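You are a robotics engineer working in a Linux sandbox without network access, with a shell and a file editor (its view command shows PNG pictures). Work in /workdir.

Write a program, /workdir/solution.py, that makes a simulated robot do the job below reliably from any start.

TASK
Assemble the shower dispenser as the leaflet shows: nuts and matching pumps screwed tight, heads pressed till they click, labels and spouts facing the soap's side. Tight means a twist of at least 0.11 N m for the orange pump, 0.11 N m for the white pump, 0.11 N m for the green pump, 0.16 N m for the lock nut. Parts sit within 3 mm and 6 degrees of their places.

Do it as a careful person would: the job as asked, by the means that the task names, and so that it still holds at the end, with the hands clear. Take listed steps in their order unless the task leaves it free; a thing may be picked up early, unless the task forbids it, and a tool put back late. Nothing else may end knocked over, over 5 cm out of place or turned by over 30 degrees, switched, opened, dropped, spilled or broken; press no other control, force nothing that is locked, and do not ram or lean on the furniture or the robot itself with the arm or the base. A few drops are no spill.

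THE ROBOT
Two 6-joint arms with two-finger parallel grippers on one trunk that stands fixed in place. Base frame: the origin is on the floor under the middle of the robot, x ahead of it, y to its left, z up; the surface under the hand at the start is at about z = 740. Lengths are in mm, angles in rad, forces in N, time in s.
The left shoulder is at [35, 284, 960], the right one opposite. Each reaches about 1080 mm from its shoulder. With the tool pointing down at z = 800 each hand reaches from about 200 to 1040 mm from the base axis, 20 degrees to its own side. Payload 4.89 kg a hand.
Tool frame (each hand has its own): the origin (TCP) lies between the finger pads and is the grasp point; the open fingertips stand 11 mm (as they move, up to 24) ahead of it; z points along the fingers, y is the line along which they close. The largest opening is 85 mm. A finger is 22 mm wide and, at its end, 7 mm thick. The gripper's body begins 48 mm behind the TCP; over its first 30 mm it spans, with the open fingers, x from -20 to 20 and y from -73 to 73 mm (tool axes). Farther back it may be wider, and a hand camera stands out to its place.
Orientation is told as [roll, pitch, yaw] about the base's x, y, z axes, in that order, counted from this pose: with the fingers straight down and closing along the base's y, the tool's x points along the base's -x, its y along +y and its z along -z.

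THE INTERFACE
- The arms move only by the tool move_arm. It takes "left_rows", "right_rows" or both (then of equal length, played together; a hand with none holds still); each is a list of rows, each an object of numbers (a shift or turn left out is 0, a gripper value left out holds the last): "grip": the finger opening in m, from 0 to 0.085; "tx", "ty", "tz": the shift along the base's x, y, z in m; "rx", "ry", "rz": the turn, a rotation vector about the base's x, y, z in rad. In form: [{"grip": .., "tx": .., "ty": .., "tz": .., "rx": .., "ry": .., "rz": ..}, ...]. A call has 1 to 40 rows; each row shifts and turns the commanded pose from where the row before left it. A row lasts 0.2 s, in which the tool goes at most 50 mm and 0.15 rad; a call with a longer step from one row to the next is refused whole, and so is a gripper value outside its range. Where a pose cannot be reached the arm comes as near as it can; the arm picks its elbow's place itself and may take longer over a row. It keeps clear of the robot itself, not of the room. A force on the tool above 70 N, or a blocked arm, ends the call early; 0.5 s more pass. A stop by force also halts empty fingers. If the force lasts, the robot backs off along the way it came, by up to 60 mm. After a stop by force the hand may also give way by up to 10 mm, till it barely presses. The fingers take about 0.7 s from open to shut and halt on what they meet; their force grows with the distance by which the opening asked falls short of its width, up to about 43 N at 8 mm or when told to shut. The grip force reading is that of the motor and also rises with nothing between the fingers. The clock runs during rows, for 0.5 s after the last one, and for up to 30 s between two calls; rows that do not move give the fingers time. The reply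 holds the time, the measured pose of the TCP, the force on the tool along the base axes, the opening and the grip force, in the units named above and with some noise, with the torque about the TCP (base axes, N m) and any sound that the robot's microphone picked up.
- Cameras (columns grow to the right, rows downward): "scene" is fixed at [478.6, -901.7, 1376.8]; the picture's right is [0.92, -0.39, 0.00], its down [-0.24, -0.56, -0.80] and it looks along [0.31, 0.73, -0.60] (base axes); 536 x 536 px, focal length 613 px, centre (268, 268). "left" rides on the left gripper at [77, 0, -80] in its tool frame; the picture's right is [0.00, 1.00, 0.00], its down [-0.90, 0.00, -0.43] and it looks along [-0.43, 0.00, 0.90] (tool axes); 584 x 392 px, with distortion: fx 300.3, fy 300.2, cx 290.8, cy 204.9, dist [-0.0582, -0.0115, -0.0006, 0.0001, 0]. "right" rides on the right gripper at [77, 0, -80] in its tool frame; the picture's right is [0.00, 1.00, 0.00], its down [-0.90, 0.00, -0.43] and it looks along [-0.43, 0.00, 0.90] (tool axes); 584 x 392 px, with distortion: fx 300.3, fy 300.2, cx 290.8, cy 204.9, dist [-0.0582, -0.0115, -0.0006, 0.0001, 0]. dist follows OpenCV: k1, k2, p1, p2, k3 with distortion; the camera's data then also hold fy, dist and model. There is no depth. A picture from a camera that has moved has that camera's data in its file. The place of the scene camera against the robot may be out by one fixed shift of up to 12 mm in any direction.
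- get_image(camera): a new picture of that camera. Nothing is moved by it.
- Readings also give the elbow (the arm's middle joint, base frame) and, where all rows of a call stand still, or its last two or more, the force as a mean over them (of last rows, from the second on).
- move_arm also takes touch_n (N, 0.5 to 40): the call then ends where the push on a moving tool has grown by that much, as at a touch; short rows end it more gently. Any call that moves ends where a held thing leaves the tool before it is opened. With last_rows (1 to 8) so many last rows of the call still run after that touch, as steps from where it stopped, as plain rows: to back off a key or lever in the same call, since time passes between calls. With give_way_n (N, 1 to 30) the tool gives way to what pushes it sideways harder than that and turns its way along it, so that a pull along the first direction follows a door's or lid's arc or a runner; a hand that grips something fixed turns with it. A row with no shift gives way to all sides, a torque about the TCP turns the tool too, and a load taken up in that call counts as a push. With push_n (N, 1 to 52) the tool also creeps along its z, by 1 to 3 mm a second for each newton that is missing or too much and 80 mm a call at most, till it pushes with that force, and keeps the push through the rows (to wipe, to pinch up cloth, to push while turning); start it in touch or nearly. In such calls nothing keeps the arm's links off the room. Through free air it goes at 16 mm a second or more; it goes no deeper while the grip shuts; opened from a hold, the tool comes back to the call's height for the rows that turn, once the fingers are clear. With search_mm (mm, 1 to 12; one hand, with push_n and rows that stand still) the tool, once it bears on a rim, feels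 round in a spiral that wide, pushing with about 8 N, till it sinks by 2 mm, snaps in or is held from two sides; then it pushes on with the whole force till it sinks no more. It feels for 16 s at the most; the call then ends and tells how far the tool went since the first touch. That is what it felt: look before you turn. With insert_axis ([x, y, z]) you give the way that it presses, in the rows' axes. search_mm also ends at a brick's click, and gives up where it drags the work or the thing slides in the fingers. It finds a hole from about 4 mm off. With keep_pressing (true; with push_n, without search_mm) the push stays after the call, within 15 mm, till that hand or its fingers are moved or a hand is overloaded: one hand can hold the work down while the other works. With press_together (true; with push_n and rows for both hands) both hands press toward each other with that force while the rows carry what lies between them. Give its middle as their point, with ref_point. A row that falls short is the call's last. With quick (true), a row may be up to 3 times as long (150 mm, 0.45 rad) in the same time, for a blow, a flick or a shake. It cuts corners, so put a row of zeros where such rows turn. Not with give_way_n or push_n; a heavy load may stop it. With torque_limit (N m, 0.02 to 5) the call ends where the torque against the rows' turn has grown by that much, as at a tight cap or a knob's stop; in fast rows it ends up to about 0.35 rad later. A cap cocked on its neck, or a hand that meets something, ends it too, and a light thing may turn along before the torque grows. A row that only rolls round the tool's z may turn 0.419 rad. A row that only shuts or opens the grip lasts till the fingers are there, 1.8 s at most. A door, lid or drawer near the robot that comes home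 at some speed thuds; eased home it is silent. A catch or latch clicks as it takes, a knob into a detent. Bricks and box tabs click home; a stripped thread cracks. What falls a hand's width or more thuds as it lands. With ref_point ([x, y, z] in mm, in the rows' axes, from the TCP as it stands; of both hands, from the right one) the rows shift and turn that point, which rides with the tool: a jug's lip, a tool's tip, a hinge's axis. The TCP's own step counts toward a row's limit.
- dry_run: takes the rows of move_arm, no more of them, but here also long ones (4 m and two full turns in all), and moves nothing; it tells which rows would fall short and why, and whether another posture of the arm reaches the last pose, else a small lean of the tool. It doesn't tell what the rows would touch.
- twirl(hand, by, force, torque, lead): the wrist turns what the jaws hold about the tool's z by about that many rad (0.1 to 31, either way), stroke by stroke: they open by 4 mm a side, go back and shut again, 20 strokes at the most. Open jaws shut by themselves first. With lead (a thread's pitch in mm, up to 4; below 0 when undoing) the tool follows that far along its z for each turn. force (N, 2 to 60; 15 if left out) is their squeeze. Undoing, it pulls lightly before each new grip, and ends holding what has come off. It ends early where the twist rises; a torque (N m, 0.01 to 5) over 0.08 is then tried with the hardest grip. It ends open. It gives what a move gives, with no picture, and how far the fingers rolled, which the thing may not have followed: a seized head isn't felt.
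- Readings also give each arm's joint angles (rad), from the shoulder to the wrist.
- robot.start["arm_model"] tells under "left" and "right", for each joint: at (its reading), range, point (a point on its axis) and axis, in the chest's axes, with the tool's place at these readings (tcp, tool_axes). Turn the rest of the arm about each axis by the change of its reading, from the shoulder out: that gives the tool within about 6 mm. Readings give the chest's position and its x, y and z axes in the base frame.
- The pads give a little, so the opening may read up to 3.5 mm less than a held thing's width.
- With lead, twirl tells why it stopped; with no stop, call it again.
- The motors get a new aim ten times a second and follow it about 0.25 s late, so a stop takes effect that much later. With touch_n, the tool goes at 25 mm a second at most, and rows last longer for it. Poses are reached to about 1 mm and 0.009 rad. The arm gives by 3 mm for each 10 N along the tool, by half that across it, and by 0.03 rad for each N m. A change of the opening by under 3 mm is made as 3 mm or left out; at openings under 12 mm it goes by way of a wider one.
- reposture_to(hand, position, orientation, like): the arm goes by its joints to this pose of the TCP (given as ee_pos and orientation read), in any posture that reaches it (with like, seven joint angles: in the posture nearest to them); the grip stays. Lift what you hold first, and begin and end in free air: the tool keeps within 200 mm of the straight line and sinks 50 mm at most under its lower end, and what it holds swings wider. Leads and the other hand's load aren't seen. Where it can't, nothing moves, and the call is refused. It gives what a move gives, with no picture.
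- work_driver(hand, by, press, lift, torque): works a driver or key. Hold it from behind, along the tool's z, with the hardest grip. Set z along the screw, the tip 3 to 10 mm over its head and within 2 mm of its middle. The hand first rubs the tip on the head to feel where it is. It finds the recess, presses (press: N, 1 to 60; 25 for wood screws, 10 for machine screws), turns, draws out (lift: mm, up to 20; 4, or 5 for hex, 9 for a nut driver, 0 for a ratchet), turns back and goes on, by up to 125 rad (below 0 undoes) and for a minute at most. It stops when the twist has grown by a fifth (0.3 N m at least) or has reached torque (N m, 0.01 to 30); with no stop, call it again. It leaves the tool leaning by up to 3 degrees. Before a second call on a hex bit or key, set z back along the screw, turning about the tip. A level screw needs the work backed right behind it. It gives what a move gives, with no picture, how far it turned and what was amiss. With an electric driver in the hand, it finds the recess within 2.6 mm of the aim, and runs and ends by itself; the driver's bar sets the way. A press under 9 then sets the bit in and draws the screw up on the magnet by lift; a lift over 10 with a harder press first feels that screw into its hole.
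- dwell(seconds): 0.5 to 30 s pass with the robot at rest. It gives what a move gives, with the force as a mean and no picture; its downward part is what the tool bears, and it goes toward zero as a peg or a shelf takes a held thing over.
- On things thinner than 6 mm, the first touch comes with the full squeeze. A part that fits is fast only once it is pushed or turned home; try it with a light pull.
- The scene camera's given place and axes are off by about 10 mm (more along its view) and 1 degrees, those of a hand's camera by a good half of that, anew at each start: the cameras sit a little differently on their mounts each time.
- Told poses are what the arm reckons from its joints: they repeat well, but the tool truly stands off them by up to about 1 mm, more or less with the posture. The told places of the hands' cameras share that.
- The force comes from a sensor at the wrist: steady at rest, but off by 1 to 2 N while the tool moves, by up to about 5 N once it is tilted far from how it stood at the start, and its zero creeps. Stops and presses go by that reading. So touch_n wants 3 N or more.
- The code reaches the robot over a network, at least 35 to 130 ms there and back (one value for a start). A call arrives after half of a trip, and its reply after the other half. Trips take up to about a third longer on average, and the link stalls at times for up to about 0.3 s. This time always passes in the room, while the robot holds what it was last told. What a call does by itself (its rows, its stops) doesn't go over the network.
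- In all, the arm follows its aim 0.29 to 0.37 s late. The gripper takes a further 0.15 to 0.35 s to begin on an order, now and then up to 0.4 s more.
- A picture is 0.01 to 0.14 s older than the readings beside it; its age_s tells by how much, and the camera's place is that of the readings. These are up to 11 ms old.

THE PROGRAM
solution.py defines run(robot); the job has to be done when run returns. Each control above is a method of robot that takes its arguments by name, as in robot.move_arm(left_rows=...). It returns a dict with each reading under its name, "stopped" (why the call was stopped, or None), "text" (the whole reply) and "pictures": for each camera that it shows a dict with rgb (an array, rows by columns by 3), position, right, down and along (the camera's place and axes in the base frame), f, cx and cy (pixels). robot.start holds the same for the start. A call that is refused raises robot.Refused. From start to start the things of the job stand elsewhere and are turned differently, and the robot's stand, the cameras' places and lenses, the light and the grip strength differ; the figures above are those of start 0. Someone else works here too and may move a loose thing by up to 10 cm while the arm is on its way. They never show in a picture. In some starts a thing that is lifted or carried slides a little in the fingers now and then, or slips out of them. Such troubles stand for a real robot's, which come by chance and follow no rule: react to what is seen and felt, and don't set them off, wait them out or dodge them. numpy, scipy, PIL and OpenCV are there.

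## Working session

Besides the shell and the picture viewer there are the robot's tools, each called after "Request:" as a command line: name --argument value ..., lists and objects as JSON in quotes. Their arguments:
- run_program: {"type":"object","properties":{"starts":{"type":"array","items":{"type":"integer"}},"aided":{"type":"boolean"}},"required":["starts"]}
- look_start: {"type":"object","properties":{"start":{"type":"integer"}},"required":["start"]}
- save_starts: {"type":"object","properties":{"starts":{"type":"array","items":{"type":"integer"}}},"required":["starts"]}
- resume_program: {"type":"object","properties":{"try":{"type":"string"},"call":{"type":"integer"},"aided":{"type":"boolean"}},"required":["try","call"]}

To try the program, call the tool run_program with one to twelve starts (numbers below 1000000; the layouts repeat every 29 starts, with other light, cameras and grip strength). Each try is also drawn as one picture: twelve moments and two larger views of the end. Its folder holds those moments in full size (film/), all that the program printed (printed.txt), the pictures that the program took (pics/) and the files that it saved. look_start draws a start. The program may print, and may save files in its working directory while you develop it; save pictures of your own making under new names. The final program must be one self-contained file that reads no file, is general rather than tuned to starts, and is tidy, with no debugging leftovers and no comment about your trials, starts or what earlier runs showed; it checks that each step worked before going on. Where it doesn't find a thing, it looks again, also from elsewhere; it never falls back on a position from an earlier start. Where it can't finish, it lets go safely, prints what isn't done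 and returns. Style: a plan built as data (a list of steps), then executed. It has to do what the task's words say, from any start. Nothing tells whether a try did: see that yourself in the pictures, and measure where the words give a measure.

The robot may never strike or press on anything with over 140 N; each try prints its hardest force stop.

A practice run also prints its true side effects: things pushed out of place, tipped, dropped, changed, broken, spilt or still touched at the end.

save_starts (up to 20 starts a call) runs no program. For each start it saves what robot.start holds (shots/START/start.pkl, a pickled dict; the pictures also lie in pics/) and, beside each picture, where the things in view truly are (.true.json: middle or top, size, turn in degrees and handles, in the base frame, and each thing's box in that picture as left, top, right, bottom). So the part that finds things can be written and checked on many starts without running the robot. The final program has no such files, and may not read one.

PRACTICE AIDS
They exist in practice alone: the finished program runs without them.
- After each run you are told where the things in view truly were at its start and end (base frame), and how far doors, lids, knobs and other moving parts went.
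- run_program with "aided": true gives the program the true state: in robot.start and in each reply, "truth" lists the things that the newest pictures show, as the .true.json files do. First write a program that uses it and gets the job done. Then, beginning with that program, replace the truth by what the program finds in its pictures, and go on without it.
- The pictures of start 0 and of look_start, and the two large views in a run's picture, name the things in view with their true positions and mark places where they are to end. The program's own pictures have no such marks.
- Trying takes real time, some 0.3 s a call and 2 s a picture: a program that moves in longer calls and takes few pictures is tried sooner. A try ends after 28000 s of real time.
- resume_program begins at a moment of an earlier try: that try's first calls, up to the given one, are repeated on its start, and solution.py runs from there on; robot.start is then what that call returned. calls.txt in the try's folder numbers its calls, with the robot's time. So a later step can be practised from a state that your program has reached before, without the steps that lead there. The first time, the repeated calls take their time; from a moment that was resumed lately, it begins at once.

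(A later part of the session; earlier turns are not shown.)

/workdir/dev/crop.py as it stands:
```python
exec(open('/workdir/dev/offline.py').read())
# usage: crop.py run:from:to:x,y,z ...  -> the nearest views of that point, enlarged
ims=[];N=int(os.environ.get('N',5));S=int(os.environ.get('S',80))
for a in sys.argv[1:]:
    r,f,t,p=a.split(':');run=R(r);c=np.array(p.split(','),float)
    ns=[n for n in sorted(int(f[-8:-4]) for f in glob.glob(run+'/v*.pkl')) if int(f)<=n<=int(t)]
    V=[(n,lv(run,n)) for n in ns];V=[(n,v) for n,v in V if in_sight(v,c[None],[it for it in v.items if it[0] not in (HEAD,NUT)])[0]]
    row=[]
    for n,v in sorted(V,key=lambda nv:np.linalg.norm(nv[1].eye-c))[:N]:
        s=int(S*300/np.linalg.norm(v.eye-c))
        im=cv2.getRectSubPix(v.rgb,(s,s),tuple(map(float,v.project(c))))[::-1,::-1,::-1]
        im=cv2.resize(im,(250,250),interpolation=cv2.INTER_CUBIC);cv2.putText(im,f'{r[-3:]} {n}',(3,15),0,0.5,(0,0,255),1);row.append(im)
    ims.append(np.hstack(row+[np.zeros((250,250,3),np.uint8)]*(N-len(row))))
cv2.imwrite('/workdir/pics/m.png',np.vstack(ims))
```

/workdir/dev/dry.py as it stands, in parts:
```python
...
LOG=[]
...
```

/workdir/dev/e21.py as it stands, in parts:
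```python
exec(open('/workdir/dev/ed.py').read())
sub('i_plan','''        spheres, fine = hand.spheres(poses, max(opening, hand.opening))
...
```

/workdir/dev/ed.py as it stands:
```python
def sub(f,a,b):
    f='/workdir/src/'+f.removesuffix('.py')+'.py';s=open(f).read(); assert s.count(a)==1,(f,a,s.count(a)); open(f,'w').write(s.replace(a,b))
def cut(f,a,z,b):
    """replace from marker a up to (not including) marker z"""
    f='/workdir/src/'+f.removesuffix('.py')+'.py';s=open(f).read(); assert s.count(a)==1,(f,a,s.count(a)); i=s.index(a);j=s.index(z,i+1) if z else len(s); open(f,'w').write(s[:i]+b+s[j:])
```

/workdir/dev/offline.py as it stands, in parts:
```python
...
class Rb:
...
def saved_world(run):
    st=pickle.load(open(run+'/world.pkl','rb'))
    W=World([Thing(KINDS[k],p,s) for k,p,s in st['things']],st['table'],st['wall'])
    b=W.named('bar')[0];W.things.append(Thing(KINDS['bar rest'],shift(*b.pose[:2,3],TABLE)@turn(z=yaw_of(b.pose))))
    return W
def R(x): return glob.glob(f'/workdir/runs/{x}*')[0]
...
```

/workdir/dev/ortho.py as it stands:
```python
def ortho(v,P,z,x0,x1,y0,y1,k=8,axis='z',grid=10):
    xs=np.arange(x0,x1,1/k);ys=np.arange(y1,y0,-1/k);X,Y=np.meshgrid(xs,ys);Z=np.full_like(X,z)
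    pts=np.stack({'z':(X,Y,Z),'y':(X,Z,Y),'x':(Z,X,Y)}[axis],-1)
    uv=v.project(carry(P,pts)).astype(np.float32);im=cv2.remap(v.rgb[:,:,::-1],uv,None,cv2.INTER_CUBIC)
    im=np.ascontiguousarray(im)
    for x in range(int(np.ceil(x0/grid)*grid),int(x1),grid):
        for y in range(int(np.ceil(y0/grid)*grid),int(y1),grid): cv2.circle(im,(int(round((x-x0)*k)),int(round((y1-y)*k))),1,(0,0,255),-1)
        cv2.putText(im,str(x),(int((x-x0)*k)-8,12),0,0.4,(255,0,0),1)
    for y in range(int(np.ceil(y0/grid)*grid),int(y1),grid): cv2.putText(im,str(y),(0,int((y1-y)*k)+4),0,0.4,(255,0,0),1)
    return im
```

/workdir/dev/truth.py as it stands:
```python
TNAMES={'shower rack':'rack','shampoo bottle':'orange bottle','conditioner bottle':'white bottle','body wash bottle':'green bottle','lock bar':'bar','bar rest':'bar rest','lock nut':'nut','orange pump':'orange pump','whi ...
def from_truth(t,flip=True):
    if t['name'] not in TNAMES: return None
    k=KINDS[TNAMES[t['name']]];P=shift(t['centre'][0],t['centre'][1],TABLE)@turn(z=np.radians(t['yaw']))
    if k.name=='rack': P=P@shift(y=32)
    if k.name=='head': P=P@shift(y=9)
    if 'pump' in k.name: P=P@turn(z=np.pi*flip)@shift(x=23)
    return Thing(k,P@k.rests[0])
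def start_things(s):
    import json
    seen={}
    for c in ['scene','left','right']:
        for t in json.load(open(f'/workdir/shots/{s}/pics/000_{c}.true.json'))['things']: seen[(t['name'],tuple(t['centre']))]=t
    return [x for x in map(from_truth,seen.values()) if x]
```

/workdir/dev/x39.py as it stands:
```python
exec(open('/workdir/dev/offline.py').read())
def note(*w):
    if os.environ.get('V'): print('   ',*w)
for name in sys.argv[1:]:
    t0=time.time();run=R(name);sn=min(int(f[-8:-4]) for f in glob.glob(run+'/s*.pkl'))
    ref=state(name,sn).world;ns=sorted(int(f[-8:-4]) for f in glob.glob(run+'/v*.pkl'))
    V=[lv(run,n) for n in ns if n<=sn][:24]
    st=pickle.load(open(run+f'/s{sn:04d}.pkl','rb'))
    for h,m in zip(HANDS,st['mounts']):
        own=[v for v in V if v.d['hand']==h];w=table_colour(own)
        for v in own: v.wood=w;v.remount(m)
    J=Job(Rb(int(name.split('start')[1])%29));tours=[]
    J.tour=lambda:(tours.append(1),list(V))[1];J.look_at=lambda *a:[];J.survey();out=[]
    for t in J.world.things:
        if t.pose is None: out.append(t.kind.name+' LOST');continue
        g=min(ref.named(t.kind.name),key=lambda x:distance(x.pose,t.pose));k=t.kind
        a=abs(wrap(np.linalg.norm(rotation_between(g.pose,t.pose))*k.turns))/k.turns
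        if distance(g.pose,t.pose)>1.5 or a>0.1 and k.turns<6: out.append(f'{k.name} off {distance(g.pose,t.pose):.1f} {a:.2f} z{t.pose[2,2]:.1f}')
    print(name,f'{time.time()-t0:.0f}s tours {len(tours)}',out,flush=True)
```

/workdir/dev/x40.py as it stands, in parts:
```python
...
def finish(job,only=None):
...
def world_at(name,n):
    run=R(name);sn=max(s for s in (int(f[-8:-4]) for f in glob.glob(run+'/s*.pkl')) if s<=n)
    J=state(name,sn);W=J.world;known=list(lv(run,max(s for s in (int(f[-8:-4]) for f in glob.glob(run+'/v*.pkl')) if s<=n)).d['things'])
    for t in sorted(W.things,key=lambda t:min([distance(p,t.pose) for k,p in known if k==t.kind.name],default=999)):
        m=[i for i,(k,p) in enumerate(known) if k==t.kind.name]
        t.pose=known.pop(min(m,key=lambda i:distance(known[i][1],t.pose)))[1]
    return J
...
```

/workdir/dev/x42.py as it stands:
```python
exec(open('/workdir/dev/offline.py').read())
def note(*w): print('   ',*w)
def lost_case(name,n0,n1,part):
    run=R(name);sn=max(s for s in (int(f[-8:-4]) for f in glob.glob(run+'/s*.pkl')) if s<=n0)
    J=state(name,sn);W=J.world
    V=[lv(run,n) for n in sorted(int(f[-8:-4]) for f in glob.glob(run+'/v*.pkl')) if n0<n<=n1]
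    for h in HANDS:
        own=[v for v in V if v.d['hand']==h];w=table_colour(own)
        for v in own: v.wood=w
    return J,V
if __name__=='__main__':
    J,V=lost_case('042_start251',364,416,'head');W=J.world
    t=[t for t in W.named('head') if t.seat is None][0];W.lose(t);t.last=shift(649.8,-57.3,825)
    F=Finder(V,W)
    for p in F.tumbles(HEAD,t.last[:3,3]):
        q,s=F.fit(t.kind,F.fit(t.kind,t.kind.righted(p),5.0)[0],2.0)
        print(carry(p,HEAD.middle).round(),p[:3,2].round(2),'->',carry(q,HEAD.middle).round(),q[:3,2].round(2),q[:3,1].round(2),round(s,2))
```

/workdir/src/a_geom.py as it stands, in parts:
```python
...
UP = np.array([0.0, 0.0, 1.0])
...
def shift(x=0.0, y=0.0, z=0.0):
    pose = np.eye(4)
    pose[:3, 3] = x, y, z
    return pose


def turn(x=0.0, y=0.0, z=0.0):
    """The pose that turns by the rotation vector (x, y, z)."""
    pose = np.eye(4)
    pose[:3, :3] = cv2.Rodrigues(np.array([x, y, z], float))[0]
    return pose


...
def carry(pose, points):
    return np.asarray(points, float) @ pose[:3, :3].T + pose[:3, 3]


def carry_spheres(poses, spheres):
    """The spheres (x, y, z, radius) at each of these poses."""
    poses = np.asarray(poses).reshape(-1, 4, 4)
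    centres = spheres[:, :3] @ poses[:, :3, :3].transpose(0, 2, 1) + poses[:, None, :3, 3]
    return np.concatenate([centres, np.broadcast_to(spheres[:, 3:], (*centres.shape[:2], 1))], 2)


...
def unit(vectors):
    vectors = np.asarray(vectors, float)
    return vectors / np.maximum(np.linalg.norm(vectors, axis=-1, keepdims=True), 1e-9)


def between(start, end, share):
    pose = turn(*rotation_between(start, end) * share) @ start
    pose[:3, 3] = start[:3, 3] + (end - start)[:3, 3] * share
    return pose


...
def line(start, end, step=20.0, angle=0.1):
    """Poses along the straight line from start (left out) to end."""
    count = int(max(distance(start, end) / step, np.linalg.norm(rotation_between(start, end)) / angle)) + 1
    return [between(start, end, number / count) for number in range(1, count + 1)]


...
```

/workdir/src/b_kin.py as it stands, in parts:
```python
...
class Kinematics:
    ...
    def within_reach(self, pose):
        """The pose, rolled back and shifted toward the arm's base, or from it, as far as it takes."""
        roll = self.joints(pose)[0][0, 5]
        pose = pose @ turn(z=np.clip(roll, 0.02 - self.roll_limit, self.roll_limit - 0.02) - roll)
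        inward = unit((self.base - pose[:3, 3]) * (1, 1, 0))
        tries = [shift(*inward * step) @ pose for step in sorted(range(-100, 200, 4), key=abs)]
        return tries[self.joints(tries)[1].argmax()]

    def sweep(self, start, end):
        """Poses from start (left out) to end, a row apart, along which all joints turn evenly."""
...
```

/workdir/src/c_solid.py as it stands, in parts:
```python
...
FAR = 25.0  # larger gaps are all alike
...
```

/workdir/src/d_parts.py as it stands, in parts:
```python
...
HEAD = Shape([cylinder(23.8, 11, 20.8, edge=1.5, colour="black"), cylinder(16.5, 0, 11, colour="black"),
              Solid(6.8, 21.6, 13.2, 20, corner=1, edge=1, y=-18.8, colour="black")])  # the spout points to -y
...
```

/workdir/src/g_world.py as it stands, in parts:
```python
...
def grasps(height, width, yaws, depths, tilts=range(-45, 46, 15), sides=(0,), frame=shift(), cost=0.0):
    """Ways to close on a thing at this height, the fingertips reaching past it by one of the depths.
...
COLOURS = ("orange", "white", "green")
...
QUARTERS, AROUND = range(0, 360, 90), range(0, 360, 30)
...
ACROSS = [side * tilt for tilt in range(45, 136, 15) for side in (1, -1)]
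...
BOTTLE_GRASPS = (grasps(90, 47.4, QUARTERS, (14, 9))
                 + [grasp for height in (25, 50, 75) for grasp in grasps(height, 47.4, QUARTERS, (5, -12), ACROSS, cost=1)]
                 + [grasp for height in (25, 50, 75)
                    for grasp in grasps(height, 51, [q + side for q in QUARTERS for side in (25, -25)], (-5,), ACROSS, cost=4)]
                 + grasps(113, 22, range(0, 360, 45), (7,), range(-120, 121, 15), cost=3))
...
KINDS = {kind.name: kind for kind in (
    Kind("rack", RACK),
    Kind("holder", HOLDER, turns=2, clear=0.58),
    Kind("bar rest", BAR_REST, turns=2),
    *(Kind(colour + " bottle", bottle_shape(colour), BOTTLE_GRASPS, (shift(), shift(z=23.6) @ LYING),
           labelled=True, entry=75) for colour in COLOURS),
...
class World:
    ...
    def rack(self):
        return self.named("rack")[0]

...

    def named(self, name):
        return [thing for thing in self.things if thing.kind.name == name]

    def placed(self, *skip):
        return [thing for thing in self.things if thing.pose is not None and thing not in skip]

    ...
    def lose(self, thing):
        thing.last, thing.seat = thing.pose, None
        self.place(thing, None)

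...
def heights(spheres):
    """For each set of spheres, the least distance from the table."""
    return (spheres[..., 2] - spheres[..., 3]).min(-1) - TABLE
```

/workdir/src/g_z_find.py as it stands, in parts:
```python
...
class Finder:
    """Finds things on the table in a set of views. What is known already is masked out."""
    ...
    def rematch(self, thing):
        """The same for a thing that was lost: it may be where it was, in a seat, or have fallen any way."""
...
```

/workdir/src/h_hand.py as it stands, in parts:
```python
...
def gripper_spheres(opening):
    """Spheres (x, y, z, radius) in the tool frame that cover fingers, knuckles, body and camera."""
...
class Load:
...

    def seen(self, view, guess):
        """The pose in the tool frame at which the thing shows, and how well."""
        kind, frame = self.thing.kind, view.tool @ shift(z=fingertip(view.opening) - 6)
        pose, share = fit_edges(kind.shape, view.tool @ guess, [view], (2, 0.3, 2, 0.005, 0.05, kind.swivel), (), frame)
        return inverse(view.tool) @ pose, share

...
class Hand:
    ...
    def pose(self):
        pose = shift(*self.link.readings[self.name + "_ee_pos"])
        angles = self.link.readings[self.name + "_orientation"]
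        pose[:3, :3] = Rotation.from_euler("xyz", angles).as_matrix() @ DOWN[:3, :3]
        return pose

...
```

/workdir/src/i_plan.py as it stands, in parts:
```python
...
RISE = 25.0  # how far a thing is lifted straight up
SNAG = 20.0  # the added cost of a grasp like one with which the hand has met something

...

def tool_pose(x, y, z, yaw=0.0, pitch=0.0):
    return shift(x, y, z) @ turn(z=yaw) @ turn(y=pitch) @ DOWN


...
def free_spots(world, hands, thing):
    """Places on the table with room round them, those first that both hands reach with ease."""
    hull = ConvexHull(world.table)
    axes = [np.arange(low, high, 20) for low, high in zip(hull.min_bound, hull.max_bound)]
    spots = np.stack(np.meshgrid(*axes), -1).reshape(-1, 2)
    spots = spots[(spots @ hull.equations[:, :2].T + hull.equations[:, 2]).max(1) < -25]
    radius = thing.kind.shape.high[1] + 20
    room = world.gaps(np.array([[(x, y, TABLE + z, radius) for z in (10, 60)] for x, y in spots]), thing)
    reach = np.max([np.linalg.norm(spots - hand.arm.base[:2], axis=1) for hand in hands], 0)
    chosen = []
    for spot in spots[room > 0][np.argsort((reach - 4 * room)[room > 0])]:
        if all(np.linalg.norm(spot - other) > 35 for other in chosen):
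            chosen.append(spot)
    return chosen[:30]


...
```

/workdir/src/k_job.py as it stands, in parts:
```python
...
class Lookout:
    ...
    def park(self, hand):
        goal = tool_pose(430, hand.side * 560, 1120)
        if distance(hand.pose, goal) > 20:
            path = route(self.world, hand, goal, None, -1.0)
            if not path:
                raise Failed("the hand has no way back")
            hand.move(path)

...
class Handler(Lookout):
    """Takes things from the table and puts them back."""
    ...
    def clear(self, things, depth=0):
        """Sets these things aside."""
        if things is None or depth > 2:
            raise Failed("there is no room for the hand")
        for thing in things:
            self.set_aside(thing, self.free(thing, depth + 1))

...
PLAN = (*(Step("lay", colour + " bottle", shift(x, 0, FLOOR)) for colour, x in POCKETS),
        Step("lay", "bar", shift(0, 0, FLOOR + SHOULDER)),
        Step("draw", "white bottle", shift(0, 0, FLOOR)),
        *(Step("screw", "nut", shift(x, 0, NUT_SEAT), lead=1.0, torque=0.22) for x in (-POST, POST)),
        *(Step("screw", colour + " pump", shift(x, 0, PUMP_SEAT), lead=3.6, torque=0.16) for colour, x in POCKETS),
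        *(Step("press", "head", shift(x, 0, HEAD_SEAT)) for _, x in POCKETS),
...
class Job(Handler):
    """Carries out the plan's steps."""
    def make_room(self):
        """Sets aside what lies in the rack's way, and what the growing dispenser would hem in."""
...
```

```bash
cd /workdir; export OMP_NUM_THREADS=1 OPENBLAS_NUM_THREADS=1; cat > /tmp/t.py <<'E'
exec(open('/workdir/dev/x42.py').read().replace("__name__=='__main__'","False"))
def note(*w):
    if 'guess' not in w[0]: print('   ',*w)
for name,a,b,last in (('042_start251',364,416,(649.8,-57.3,825)),('042_start251',424,476,(649.8,-57.3,825))):
    J,V=lost_case(name,a,b,'head');W=J.world
    t=[t for t in W.named('head') if t.seat is None][0];W.lose(t);t.last=shift(*last)
    t0=time.time();F=Finder(V,W);q,s=F.rematch(t)
    print(carry(q,HEAD.middle).round(),q[:3,2].round(2),q[:3,1].round(2),round(s,2),time.time()-t0)
E
python /tmp/t.py; grep -n "CASES" -A22 dev/fall.py | head -50
```

```text
      tumble head [705. -38. 748.] [-0.45  0.84  0.3 ] 0.82 [np.float64(0.57), np.float64(0.25)]
[707. -25. 749.] [-0.46  0.84  0.29] [-0.81 -0.53  0.26] 0.93 21.445206880569458
      tumble head [705. -39. 748.] [-0.46  0.84  0.27] 0.93 [np.float64(0.64), np.float64(0.32)]
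[708. -25. 749.] [-0.46  0.84  0.27] [-0.81 -0.53  0.27] 0.88 18.310569286346436
2:CASES={'029_start300':('orange bottle',(953,-73,766)),'029_start301':('green bottle',(951,-523,764)),'029_start302':('green bottle',(903,-369,764)),
3-'029_start303':('orange bottle',(784,-289,803)),'029_start304':('white bottle',(711,-133,779)),'029_start305':('orange bottle',(795,-92,809)),
4-'029_start306':('bar',(920,22,742)),'029_start307':('white bottle',(752,68,786)),'029_start308':('green bottle',(794,-138,809)),
5-'029_start310':('green bottle',(915,-306,803)),'029_start311':('green bottle',(795,-37,809)),
6-'030_start315':('white bottle',(810,-112,786)),'030_start316':('white bottle',(807,-24,784)),'030_start323':('white bottle',(795,-137,786)),'030_start321':('bar',(795,-66,849)),
7-'027_start175':('white bottle',(794,-114,809)),'027_start183':('bar',(749,39,755)),'027_start189':('orange bottle',(731,-169,809)),'027_start196':('bar',(752,129,764))}
8-def case(name):
9-    """job with the world as known after the drop, and the tour's views"""
10-    run=R(name);log=open(run+'/log.txt').read().splitlines()
11-    import re
12-    k=next((i for i,l in enumerate(log) if 'DROP' in l and name[:3]=='030'),None) or next(i for i,l in enumerate(log) if 'left the tool' in l)
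13-    n0=int(next(re.match(r'\[(\d+)',l)[1] for l in log[k::-1] if l.startswith('[')))
14-    ns=sorted(int(f[-8:-4]) for f in glob.glob(run+'/v*.pkl'))
15-    last=lv(run,max(n for n in ns if n<=n0))
16-    V=[v for v in (lv(run,n) for n in [n for n in ns if n>n0][:30]) if v.opening>80][:24]
17-    sn=max(s for s in (int(f[-8:-4]) for f in glob.glob(run+'/s*.pkl')) if s<=n0)
18:    J=state(name,sn);W=J.world;kind=CASES[name][0]
19-    known=list(V[0].d["things"])
20-    for t in W.things:
21-        m=[i for i,(k,p) in enumerate(known) if k==t.kind.name and (k!=kind)]
22-        if t.kind.name==kind: t.pose=t.seat=None
23-        else: t.pose=known.pop(m[0])[1]
24-    for h in HANDS:
25-        own=[v for v in V if v.d['hand']==h];w=table_colour(own)
26-        for v in own: v.wood=w
27-    return J,V,W.named(kind)[0]
28-if __name__=='__main__':
29-    ims=[]
30-    for name in sys.argv[1:]:
31:        J,V,t=case(name);c=np.array(CASES[name][1],float);print(name,len(V))
32-        for v in sorted([v for v in V if in_sight(v,c[None],[])[0]],key=lambda v:np.linalg.norm(v.eye-c))[:3]:
33-            p=v.project(c);im=cv2.getRectSubPix(v.rgb,(300,220),tuple(map(float,p)))[::-1,::-1,::-1]
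34-            ims.append(cv2.resize(im,None,fx=1.05,fy=1.05))
35-    sheet(ims)
```

```bash
cd /workdir; export OMP_NUM_THREADS=1 OPENBLAS_NUM_THREADS=1; (python dev/x39.py $(ls runs | grep -E '^(042|039)_') > /tmp/x39.txt 2>&1 &) ; grep -h -A6 "take .* bottle .*width \(51\|22\) " runs/0[234]*/log.txt | grep -v "measure\|feel" | cut -c1-190 | head -70; grep -l "width 51 " runs/*/log.txt
```

```text
[139 319s] take white bottle right tilts 0.67 1.05 width 51 to [ 684. -284.  740.]
[147 368s] gripped white bottle 51.1 [1.2 1.4 8.3] [ 1.63 -1.07 -2.15]
[151 379s]   seen white bottle [-3.28 -0.36  3.14] [ 0.   -0.02 -0.  ] 0.48 apart 1.41 SLID
[155 386s] take white bottle right tilts 0.0 0.0 width 47.4 to [ 796. -164.  746.]
--
[151 342s] take green bottle right tilts 0.8 0.79 width 22 to [664. -65. 740.]
[159 389s] gripped green bottle 22.1 [ 2.   0.9 -2.3] [ 0.61  0.53 -0.16]
[164 401s]   seen green bottle [0.95 0.08 0.75] [-0.  0.  0.] 1.0 apart 0.81 
[168 409s] take green bottle right tilts 0.0 0.0 width 47.4 to [795. -39. 746.]
--
[196 450s] take green bottle right tilts 0.88 0.79 width 51 to [ 698. -116.  740.]
[203 462s] gripped green bottle 54.4 [-0.2  0.3  4.7] [ 2.24  2.06 -2.51]
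Mishap: the fingers missed the green bottle
[254 555s] verify rack [-0.3 -1.5  0. ] 0.89
[254 555s] verify bar [ 0.1 -0.2  0. ] 0.96
--
[254 555s] take green bottle right tilts 0.86 0.79 width 51 to [ 698. -116.  740.]
[262 580s] gripped green bottle 53.6 [ 0.3 -0.5  2.4] [ 0.11  0.33 -0.87]
[266 590s]   seen green bottle [-1.45  0.   -0.3 ] [-0.   -0.02  0.  ] 0.4 apart 0.77 SLID
[270 597s] take green bottle right tilts 0.0 0.0 width 47.4 to [808. -75. 746.]
--
[149 332s] take green bottle left tilts 0.65 1.05 width 51 to [664. -65. 740.]
[156 356s] gripped green bottle 51.6 [ 2.5 -1.8  3.5] [ 1.27  0.09 -1.93]
Mishap: the green bottle slipped out of the fingers
[209 459s] verify rack [-0.4 -0.   0. ] 0.92
--
[209 459s] take green bottle right tilts 0.87 0.79 width 51 to [664. -65. 740.]
[217 493s] gripped green bottle 53.6 [-1.6 -2.3  4.9] [ 1.08 -0.   -0.74]
Mishap: the green bottle slipped out of the fingers
[221 509s] move_arm {} -> [699.4, -576.4, 1040.0] [0.0, -0.002, -0.087] 85.3 {'heard': 'thud'}
runs/032_start334/log.txt
runs/033_start212/log.txt
runs/042_start254/log.txt
```

```bash
cd /workdir; export OMP_NUM_THREADS=1 OPENBLAS_NUM_THREADS=1; N=5 S=240 python dev/crop.py 042_start254:99:157:978,115,764 042_start254:160:218:926,90,764; cat dev/x37.py | head -40; cat dev/x41.py
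```

```text
exec(open('/workdir/dev/dry.py').read().split("for r in sys.argv[1:]:")[0])
_ho=handover
def handover(*a):
    t0=time.time();w=_ho(*a)
    if w:
        A,B=w;LOG.append(f"[HO {time.time()-t0:.1f}s at {A.goal[:3,3].round()} {A.hand.name} tilts {np.degrees([tilts_of(a[2].pose@A.grasp.pose),tilts_of(B.grasp.pose)]).round()} room {room_between(A.grasp,B.grasp):.1f} j {A.hand.arm.joints(A.goal@A.grasp.pose)[0][0,3:]} {B.hand.arm.joints(B.goal@B.grasp.pose)[0][0,3:]}]")
    else: LOG.append(f'[NO HO {time.time()-t0:.1f}s]')
    return w
if __name__=='__main__' and not globals().get('INNER'):
  for name,n in (('036_start227',9534),('036_start227',9644),('036_start233',9432),('036_start234',9176),('036_start234',9275)):
    t0=time.time();job=state(name,n);LOG.clear()
    try:
        for step in PLAN:
            if step.action!='draw' and not job.world.at(step.part,step.seat): getattr(job,step.action)(step)
    except Failed as f: LOG.append(f'FAILED {f}')
    print(name,n,f'{time.time()-t0:.0f}s',' '.join(LOG),flush=True)
INNER=1
exec(open('/workdir/dev/x40.py').read())
RUNS=[os.path.basename(r) for r in sorted(glob.glob('/workdir/runs/039_*')+glob.glob('/workdir/runs/036_*')) if len(glob.glob(r+'/s0*.pkl'))>=15]
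SIDE=turn(y=np.pi/2)
RESTS={'bottle':{'up':shift(),'lie':SIDE,'lie2':SIDE@turn(z=np.pi/2)},'bar':{'flat':shift()},'nut':{'up':shift(),'over':turn(y=np.pi),'side':SIDE},
 'pump':{'lie':SIDE},'head':{'up':shift(),'over':turn(y=np.pi),'side':SIDE,'side2':turn(y=-np.pi/2)},'dish':{'up':shift()},'soap':{'flat':shift(),'side':turn(x=np.pi/2)}}
def case(seed):
    global job
    rng=np.random.default_rng(seed);name=RUNS[rng.integers(len(RUNS))]
    k=rng.choice([i for i,s in enumerate(PLAN) if s.action!='draw']);step=PLAN[k]
    ns=sorted(int(f[-8:-4]) for f in glob.glob(R(name)+'/s0*.pkl'))
    n=next(n for n in ns if pickle.load(open(f'{R(name)}/s{n:04d}.pkl','rb'))['done']>=k+1)
    job=state(name,n);W=job.world
    if W.at(step.part,step.seat): return None
    same=[t for t in W.loose() if t.kind.name==step.part];t=same[0]
    for o in same[1:]: W.things.remove(o)
    rs=RESTS[step.part.split()[-1]];rn=list(rs)[rng.integers(len(rs))];sh=t.kind.shape;rack=W.rack.pose[:3,3]
    a,b=t.middle[:2],(W.rack.pose@step.seat)[:2,3]
    for _ in range(2000):
        c=a+(b-a)*rng.random()+rng.normal(size=2)*70
        p=turn(z=rng.random()*6.283)@rs[rn]@shift(*-sh.middle);p=shift(*c,TABLE-carry(p,sh.points)[:,2].min())@p
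        sp=carry_spheres(p,sh.spheres);g=W.gaps(sp,t)[0]
        if g>0.5 and sp[0,:,0].min()>rack[0]-235 and sp[0,:,1].min()>W.side+5: break
    t.pose=t.kind.righted(p)
    return name,step,rn,g,t
if __name__=='__main__':
  for seed in eval(sys.argv[1]):
    c=case(seed)
    if not c: continue
    name,step,rn,g,t=c;t0=time.time();LOG.clear();m=t.middle.round();ok=finish(job,lambda s:s is step)
    print(seed,name[-3:],step.part,rn,m[:2],f'gap {g:.0f} {time.time()-t0:.0f}s',' '.join(LOG)[:330],flush=True)
```

View /workdir/pics/m.png

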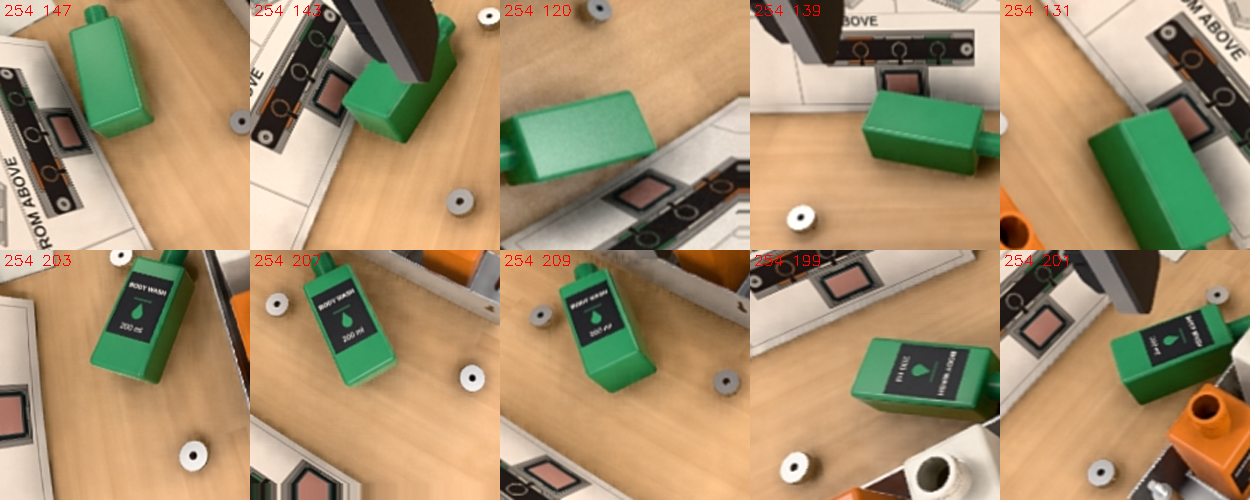

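```bash
cd /workdir; cat /tmp/x39.txt; export OMP_NUM_THREADS=1 OPENBLAS_NUM_THREADS=1; cat > /tmp/t.py <<'E'
INNER=1
exec(open('/workdir/dev/x40.py').read())
_t2=Handler.take
def take(self,thing,way):
    LOG.append(f"<w{way.grasp.width}>");_t2(self,thing,way)
Handler.take=take
for c in COLOURS:
    k=KINDS[c+' bottle'];k.grasps=[g for g in k.grasps if g.width!=51]
for name,n,part in (('042_start254',153,'green bottle'),('042_start254',214,'green bottle'),('032_start334',145,'white bottle'),('033_start212',201,'green bottle')):
    t0=time.time()
    try: job=world_at(name,n)
    except Exception as e: print(name,'x',repr(e));continue
    LOG.clear();finish(job,lambda s:s.part==part)
    print(name,n,f'{time.time()-t0:.0f}s',' '.join(LOG),flush=True)
E
python /tmp/t.py
```

```text
039_start239 23s tours 1 []
039_start240 19s tours 1 []
039_start241 23s tours 1 []
039_start242 26s tours 1 []
039_start243 25s tours 1 []
039_start244 23s tours 1 []
039_start245 25s tours 1 []
039_start246 24s tours 1 []
039_start247 22s tours 1 []
039_start248 22s tours 1 []
039_start249 23s tours 1 []
039_start250 23s tours 1 []
042_start251 23s tours 1 []
042_start252 24s tours 1 []
042_start253 24s tours 1 []
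042_start254 22s tours 1 []
042_start255 21s tours 1 []
042_start256 25s tours 1 []
042_start257 22s tours 1 []
042_start258 20s tours 1 []
042_start259 21s tours 1 []
042_start260 22s tours 1 []
042_start254 153 7s [PINCH 300 4.2s] <w54> (w54 c5.1 tilts [32. 63.] goalz [0. 0. 1.]) gB:r <the green bottle lay awkwardly> <w47.4> gB:l
042_start254 214 3s <w47.4> gB:l <w47.4> gB:r
032_start334 145 3s <w47.4> wB:r <w47.4> wB:r <w47.4> wB:r
033_start212 201 4s <w47.4> gB:r <w47.4> gB:l <w47.4> gB:l
```

```bash
cd /workdir; export OMP_NUM_THREADS=1 OPENBLAS_NUM_THREADS=1; python - <<'E'
exec(open('dev/ed.py').read())
sub('g_world','''                 + [grasp for height in (25, 50, 75)
                    for grasp in grasps(height, 51, [q + side for q in QUARTERS for side in (25, -25)], (-5,), ACROSS, cost=4)]
''','')
sub('g_world','''    def named(self, name):''','''    def inset(self, spots):
        """How far these points (x, y) lie within what is known to be table."""
        borders = ConvexHull(self.table).equations
        return -(spots @ borders[:, :2].T + borders[:, 2]).max(-1)

    def named(self, name):''')
sub('i_plan','''    hull = ConvexHull(world.table)
    axes = [np.arange(low, high, 20) for low, high in zip(hull.min_bound, hull.max_bound)]
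    spots = np.stack(np.meshgrid(*axes), -1).reshape(-1, 2)
    spots = spots[(spots @ hull.equations[:, :2].T + hull.equations[:, 2]).max(1) < -25]
''','''    axes = [np.arange(min(values), max(values), 20) for values in zip(*world.table)]
    spots = np.stack(np.meshgrid(*axes), -1).reshape(-1, 2)
    spots = spots[world.inset(spots) > 25]
''')
sub('h_hand','''    def seen(self, view, guess):''','''    def spheres(self, tools):
        return carry_spheres(np.asarray(tools) @ self.hold, self.thing.kind.shape.spheres)

    def seen(self, view, guess):''')
cut('i_plan','SNAG = 20.0','def tool_pose','''ROOM = 18.0  # how far a travelling hand keeps from everything
SNAG = 20.0  # the added cost of a grasp like one with which the hand has met something


def clearance(world, hand, opening, poses):
    """The room round arm, hand and load at each of these poses; none where that is out of reach."""
    spheres, fine = hand.spheres(poses, hand.opening)
    if hand.load or opening:
        more = hand.load.spheres(poses) if hand.load else carry_spheres(poses, gripper_spheres(opening))
        spheres = np.concatenate([spheres, more], 1)
    return np.where(fine, np.minimum(world.gaps(spheres), heights(spheres)), -np.inf)


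def route(world, hand, goal, opening, room):
    """A clear path to the goal: out, up, across and down. None if there is none, or too little room there."""
    start, arm, load = hand.aim, hand.arm, hand.load
    gaps = partial(clearance, world, hand, opening)

    def hooks(poses):
        """Whether a point of the load would pass through a thin wall."""
        close = [start] + [step for pair in zip([start] + poses, poses) for step in line(*pair, 2.5)]
        each = world.gaps(load.spheres(close)[..., None, :])
        return (each < each[0].clip(max=0) - 1).any()

    def climb(pose, level):
        return [arm.within_reach(step) for step in line(pose, shift(z=max(level - pose[2, 3], 0)) @ pose, 15)]

    ends = gaps([arm.within_reach(start), goal])
    if ends[1] < room:
        return None
    if len(line(start, goal, 10)) == 1:
        return [goal]
    least_up, least_down = np.minimum(ends - 1, 3)
    sideways = [turn(z=angle)[:3, 0] * far for far in (50, 25, 75) for angle in np.radians(range(0, 360, 30))]
    for aside in [np.zeros(3), -50 * start[:3, 2], *sideways, -120 * start[:3, 2]]:
        out = line(start, shift(*aside) @ start, 10) if aside.any() else [arm.within_reach(start)]
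        for rise in (0, 30, 60, 90, 120, 160, 200, 260):
            level = min(start[2, 3], goal[2, 3]) + rise
            up, down = out + climb(out[-1], level), [goal] + climb(goal, level)
            if gaps(up).min() <= least_up or load and hooks(up):
                break
            across = arm.sweep(up[-1], down[-1])
            if gaps(up[-1:] + across).min() > ROOM and gaps(down).min() > least_down:
                path = up + up[-1:] + across + down[::-1]
                return lowered(world, hand, path) if load else path
    return None


def descent(tolls, start, end):
    """The cheapest chain of neighbouring cells between these two; none if there is no such chain."""
    costs, before = np.full(tolls.shape, np.inf), None
    while not np.array_equal(costs, before):
        before, costs = costs, tolls + ndimage.minimum_filter(costs, 3)
        costs[end] = 0
    cells = [start] if np.isfinite(costs[start]) else []
    while cells and cells[-1] != end:
        around = itertools.product(*(range(max(at - 1, 0), min(at + 2, size)) for at, size in zip(cells[-1], tolls.shape)))
        cells.append(min(around, key=costs.__getitem__))
    return cells


def lowered(world, hand, path):
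    """This path laid anew so that the load goes low and over bare table, where a fall does least harm."""
    load, rung = hand.load, 20.0
    first, last = np.flatnonzero(clearance(world, hand, None, path) > ROOM)[[0, -1]]
    poses = np.array([path[first]] + hand.arm.sweep(path[first], path[last]))
    above = heights(load.spheres(poses))
    lanes = np.arange(-240, 241, 30)
    levels = np.linspace(*above[[0, -1]] % rung, len(poses))[:, None] + np.arange(0, heights(load.spheres(path)).max() + rung, rung)
    grid = np.tile(poses[:, None, None], (1, len(lanes), levels.shape[1], 1, 1))
    grid[..., :3, 3] += lanes[:, None, None] * unit(np.cross(UP, (poses[-1] - poses[0])[:3, 3]))
    grid[..., 2, 3] += (levels - above[:, None])[:, None]
    fallen = load.spheres(grid[:, :, 0])
    inset = world.inset(fallen[..., :2].mean(1))
    hazard = 2 * (FAR - world.gaps(fallen).clip(0)) + (40 - inset).clip(0)
    tolls = 20 + 0.01 * abs(lanes[:, None]) + levels[:, None] + hazard.reshape(len(poses), -1, 1)
    free = (inset > -60).reshape(len(poses), -1, 1) & (levels > ROOM)[:, None]
    free[free] = clearance(world, hand, None, grid[free]) > ROOM
    ends = [(station, len(lanes) // 2, int(above[station] // rung)) for station in (0, len(poses) - 1)]
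    way = [grid[cell] for cell in descent(np.where(free, tolls, np.inf), *ends)]
    rows = [pose for pair in zip(way, way[1:]) for pose in line(*pair, 30, 0.14)]
    if not rows or clearance(world, hand, None, rows).min() < ROOM - 6:
        return path
    return path[:first + 1] + rows + path[last:]


''')
E
cat > dev/x43.py <<'E'
exec(open('/workdir/dev/dry.py').read().split("for r in sys.argv[1:]:")[0])
ST=[];_low=lowered
def lowered(world,hand,path):
    t0=time.process_time();new=_low(world,hand,path);dt=time.process_time()-t0
    dense=[p for pair in zip(new,new[1:]) for p in line(*pair,6)]
    H=[heights(hand.load.spheres(p)) for p in (path,new)]
    g0=clearance(world,hand,None,[p for pair in zip(path,path[1:]) for p in line(*pair,6)]).min()
    ST.append(dict(name=hand.load.thing.kind.name,dt=dt,same=new is path,H=H,g=(g0,clearance(world,hand,None,dense).min()),xy=[np.array([(q@hand.load.hold)[:3,3] for q in p]) for p in (path,new)],things=[(t.kind.name,t.pose) for t in world.placed()],table=world.table))
    return new
for r in sys.argv[1:]:
    t0=time.time();run_=R(r);n=int(run_.split('start')[-1])%29;job=Job(Rb(n));job.world=saved_world(run_);job.world.side=job.world.rack.pose[1,3]-533;LOG.clear();ST.clear()
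    try:
        job.make_room();LOG.append('|')
        for step in PLAN: getattr(job,step.action)(step)
        for h in job.hands: job.park(h)
    except Failed as f: LOG.append(f'FAILED {f}')
    pickle.dump(ST,open(f'/tmp/low{n}.pkl','wb'))
    L=[s for s in ST if len(s['H'][0])>10]
    print(n,f'{time.time()-t0:.0f}s',[l for l in LOG if l.isupper() or 'FAILED' in l],'paths',len(ST),'kept',sum(s['same'] for s in ST),'long kept',sum(s['same'] for s in L),'dt mean %.2f max %.2f'%(np.mean([s['dt'] for s in L]),max(s['dt'] for s in ST)),
      'rows',[sum(len(s['H'][i]) for s in L) for i in (0,1)],'height',[np.concatenate([s['H'][i] for s in L]).mean().round() for i in (0,1)],'min gap',min(s['g'][1] for s in ST if s['g'][1]<s['g'][0]-0.1).round(1),flush=True)
E
L=($(ls runs | grep -E '^0(19|20|21)_' | sort -t t -k3 -n)); python dev/x43.py ${L[0]} & python dev/x43.py ${L[1]}; wait
```

```text
0 22s [] paths 28 kept 1 long kept 1 dt mean 0.17 max 0.36 rows [561, 526] height [np.float64(138.0), np.float64(89.0)] min gap 13.5
1 23s [] paths 29 kept 1 long kept 1 dt mean 0.18 max 0.60 rows [578, 526] height [np.float64(139.0), np.float64(92.0)] min gap 12.3
```

```bash
cd /workdir; cat > dev/x44.py <<'E'
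exec(open('/workdir/dev/offline.py').read())
ST=[s for s in pickle.load(open(f'/tmp/low{sys.argv[1]}.pkl','rb')) if len(s['H'][0])>10]
ims=[]
for s in ST[:20]:
    im=np.full((290,400,3),255,np.uint8);P=lambda p:np.c_[(330-p[:,1])*0.4+0,(1030-p[:,0])*0.4].round().astype(np.int32)
    for k,p in s['things']:
        for so in KINDS[k].shape.solids: cv2.fillConvexPoly(im,cv2.convexHull(P(carry(p,so.points))),(170,170,170))
    T=np.array(s['table']);cv2.polylines(im,[cv2.convexHull(P(T))],True,(200,220,200))
    for xy,H,c in zip(s['xy'],s['H'],((0,0,255),(255,0,0))):
        cv2.polylines(im,[P(xy)],False,c,1);cv2.circle(im,tuple(map(int,P(xy)[0])),3,c)
        cv2.polylines(im,[np.c_[10+np.arange(len(H))*7,288-H*0.35].astype(np.int32)],False,c,1)
    cv2.putText(im,s['name']+' KEPT'*s['same'],(3,12),0,0.45,(0,0,0));cv2.rectangle(im,(0,0),(399,289),(0,0,0));ims.append(im)
ims+=[np.zeros_like(ims[0])]*(-len(ims)%4)
cv2.imwrite('/workdir/pics/m.png',np.vstack([np.hstack(ims[i:i+4]) for i in range(0,len(ims),4)]))
E
python dev/x44.py 1
```

```text
(no output)
```

View /workdir/pics/m.png

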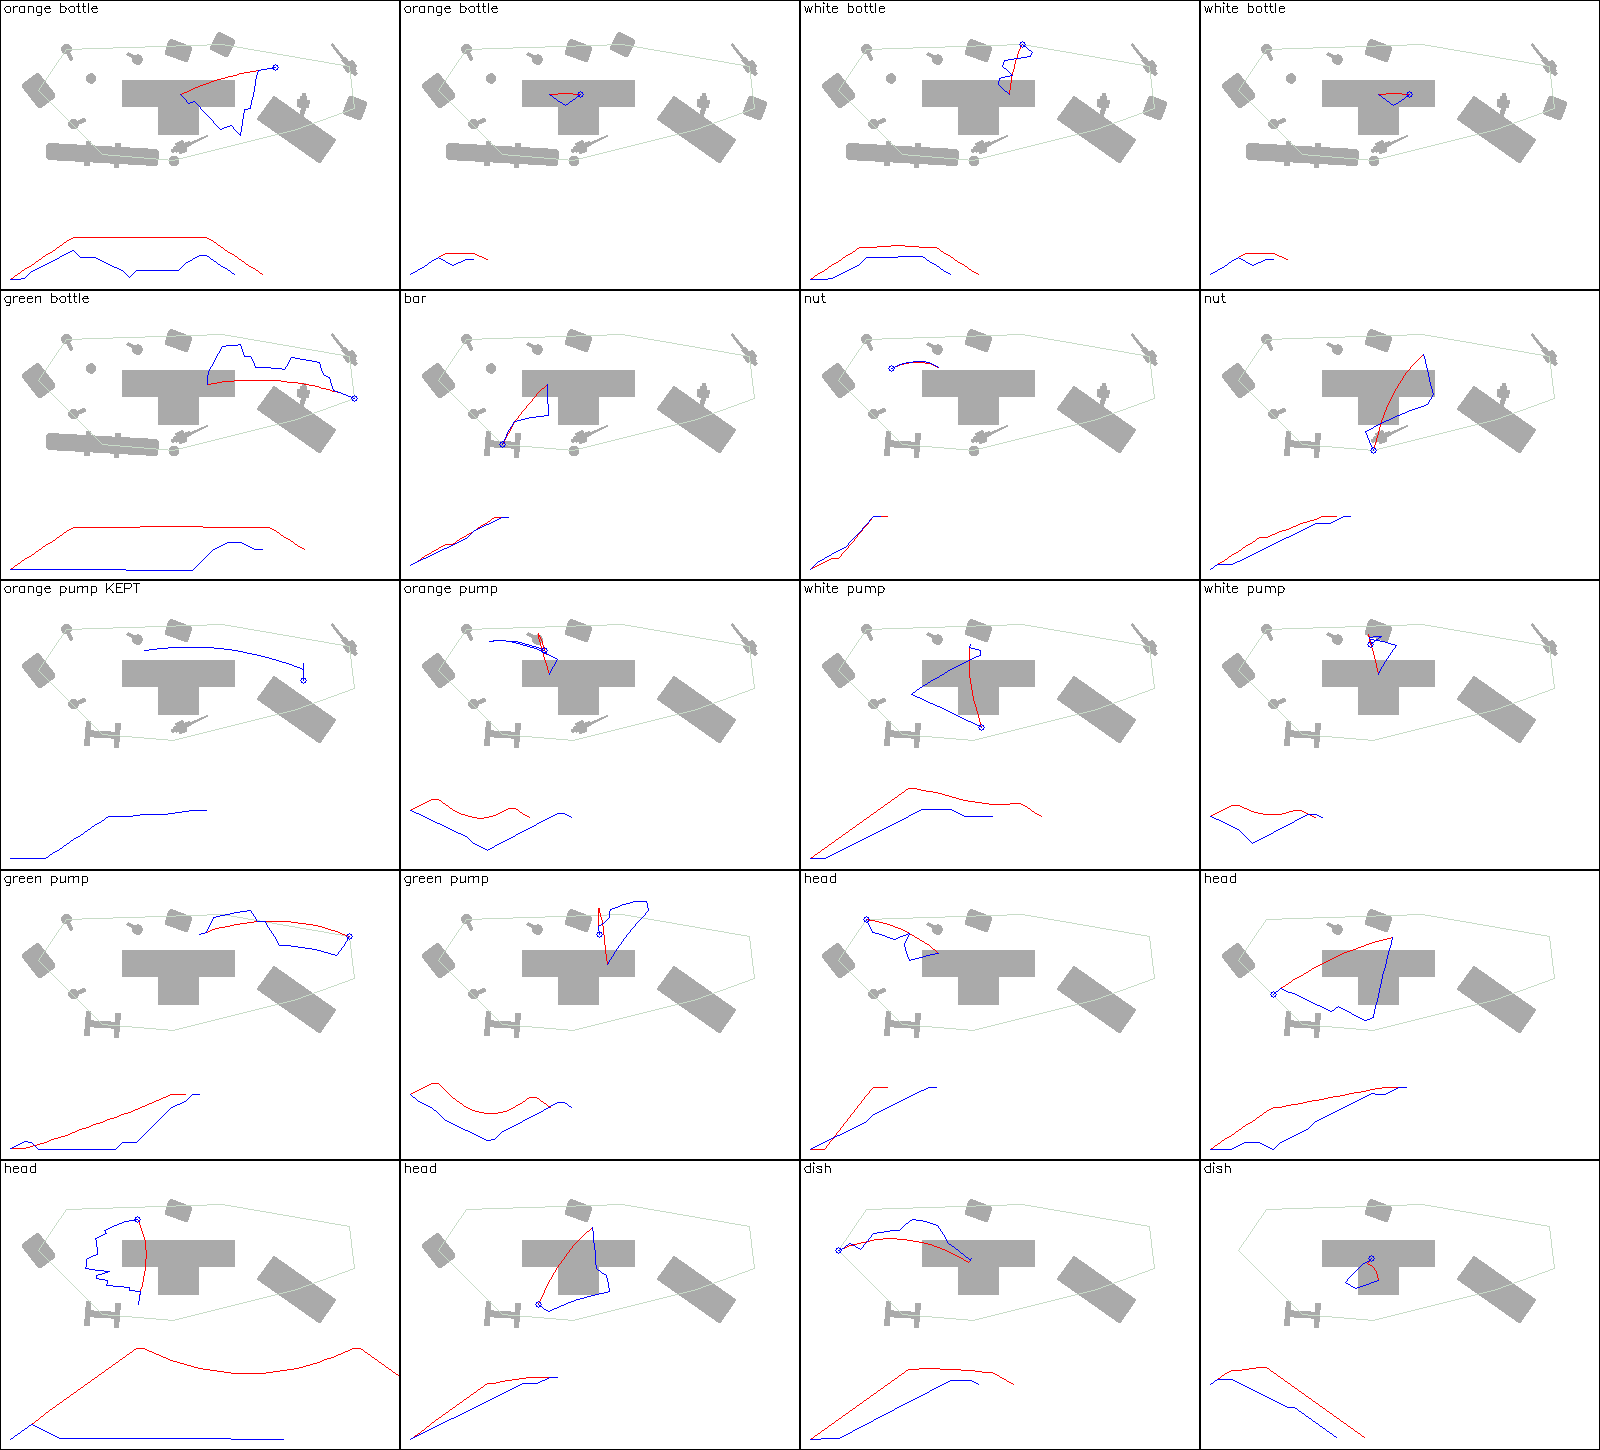

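```bash
cd /workdir; export OMP_NUM_THREADS=1 OPENBLAS_NUM_THREADS=1; python - <<'E'
exec(open('dev/ed.py').read())
cut('i_plan','def descent','def tool_pose','''def descent(tolls, start, end):
    """The cheapest chain of neighbouring cells (station, lane, level) between these two; none if there is none."""
    steps = np.array(list(itertools.product((-1, 0, 1), repeat=3)))
    swerves = abs(steps) @ (0.0, 30.0, 5.0)
    costs, before = np.full(tolls.shape, np.inf), None
    while not np.array_equal(costs, before):
        before, costs = costs, tolls + ndimage.grey_erosion(costs, structure=-swerves.reshape(3, 3, 3))
        costs[end] = 0
    cells = [start] if np.isfinite(costs[start]) else []
    while cells and cells[-1] != end:
        around = (cells[-1] + steps).clip(0, np.array(tolls.shape) - 1)
        cells.append(tuple(around[(costs[tuple(around.T)] + swerves).argmin()]))
    return cells


def lowered(world, hand, path):
    """This path laid anew so that the load goes low and over bare table, where a fall does least harm."""
    load, lanes, rung = hand.load, np.arange(-240, 241, 30), 20.0
    first, last = np.flatnonzero(clearance(world, hand, None, path) > ROOM)[[0, -1]]
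    poses = np.array([path[first]] + hand.arm.sweep(path[first], path[last]))
    above = heights(load.spheres(poses))
    rungs = np.arange(0, heights(load.spheres(path)).max() + rung, rung)
    levels = np.linspace(*above[[0, -1]] % rung, len(poses))[:, None, None] + rungs
    grid = np.tile(poses[:, None, None], (1, len(lanes), len(rungs), 1, 1))
    grid[..., :3, 3] += lanes[:, None, None] * unit(np.cross(UP, (poses[-1] - poses[0])[:3, 3]))
    grid[..., 2, 3] += levels - above[:, None, None]
    fallen = load.spheres(grid[:, :, 0]).reshape(len(poses), len(lanes), 1, -1, 4)
    inset, under = world.inset(fallen[..., :2].mean(-2)), FAR - world.gaps(fallen).clip(0)
    tolls = 20 + levels.clip(min(above[0], above[-1], 30)) + 2 * under + (40 - inset).clip(0)
    free = (inset > min(inset[[0, -1], len(lanes) // 2].min(), 0) - 30) & (levels > min(above[0], above[-1], 400) - rung)
    free &= levels > ROOM
    free[free] = clearance(world, hand, None, grid[free]) > ROOM
    ends = [(station, len(lanes) // 2, int(above[station] // rung)) for station in (0, len(poses) - 1)]
    way = [grid[cell] for cell in descent(np.where(free, tolls, np.inf), *ends)]
    rows = way[:1] + [pose for pair in zip(way, way[1:]) for pose in line(*pair, 30, 0.14)]
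    rows = [between(*pair, 0.5) for pair in zip(rows, rows[1:])]
    if not rows or clearance(world, hand, None, rows).min() < ROOM - 6:
        return path
    return path[:first + 1] + rows + path[last:]


''')
sub('i_plan','levels.clip(min(above[0], above[-1], 30))','levels')
sub('i_plan','''(levels > min(above[0], above[-1], 400) - rung)
    free &= levels > ROOM
''','''(levels > max(ROOM, above[[0, -1]].min() - rung))
''')
E
L=($(ls runs | grep -E '^0(19|20|21)_' | sort -t t -k3 -n)); python dev/x43.py ${L[0]} & python dev/x43.py ${L[1]}; wait; python dev/x44.py 1
```

```text
1 22s [] paths 29 kept 1 long kept 1 dt mean 0.15 max 0.56 rows [578, 483] height [np.float64(139.0), np.float64(94.0)] min gap 14.7
0 23s [] paths 28 kept 0 long kept 0 dt mean 0.16 max 0.41 rows [561, 488] height [np.float64(138.0), np.float64(90.0)] min gap 14.0
```

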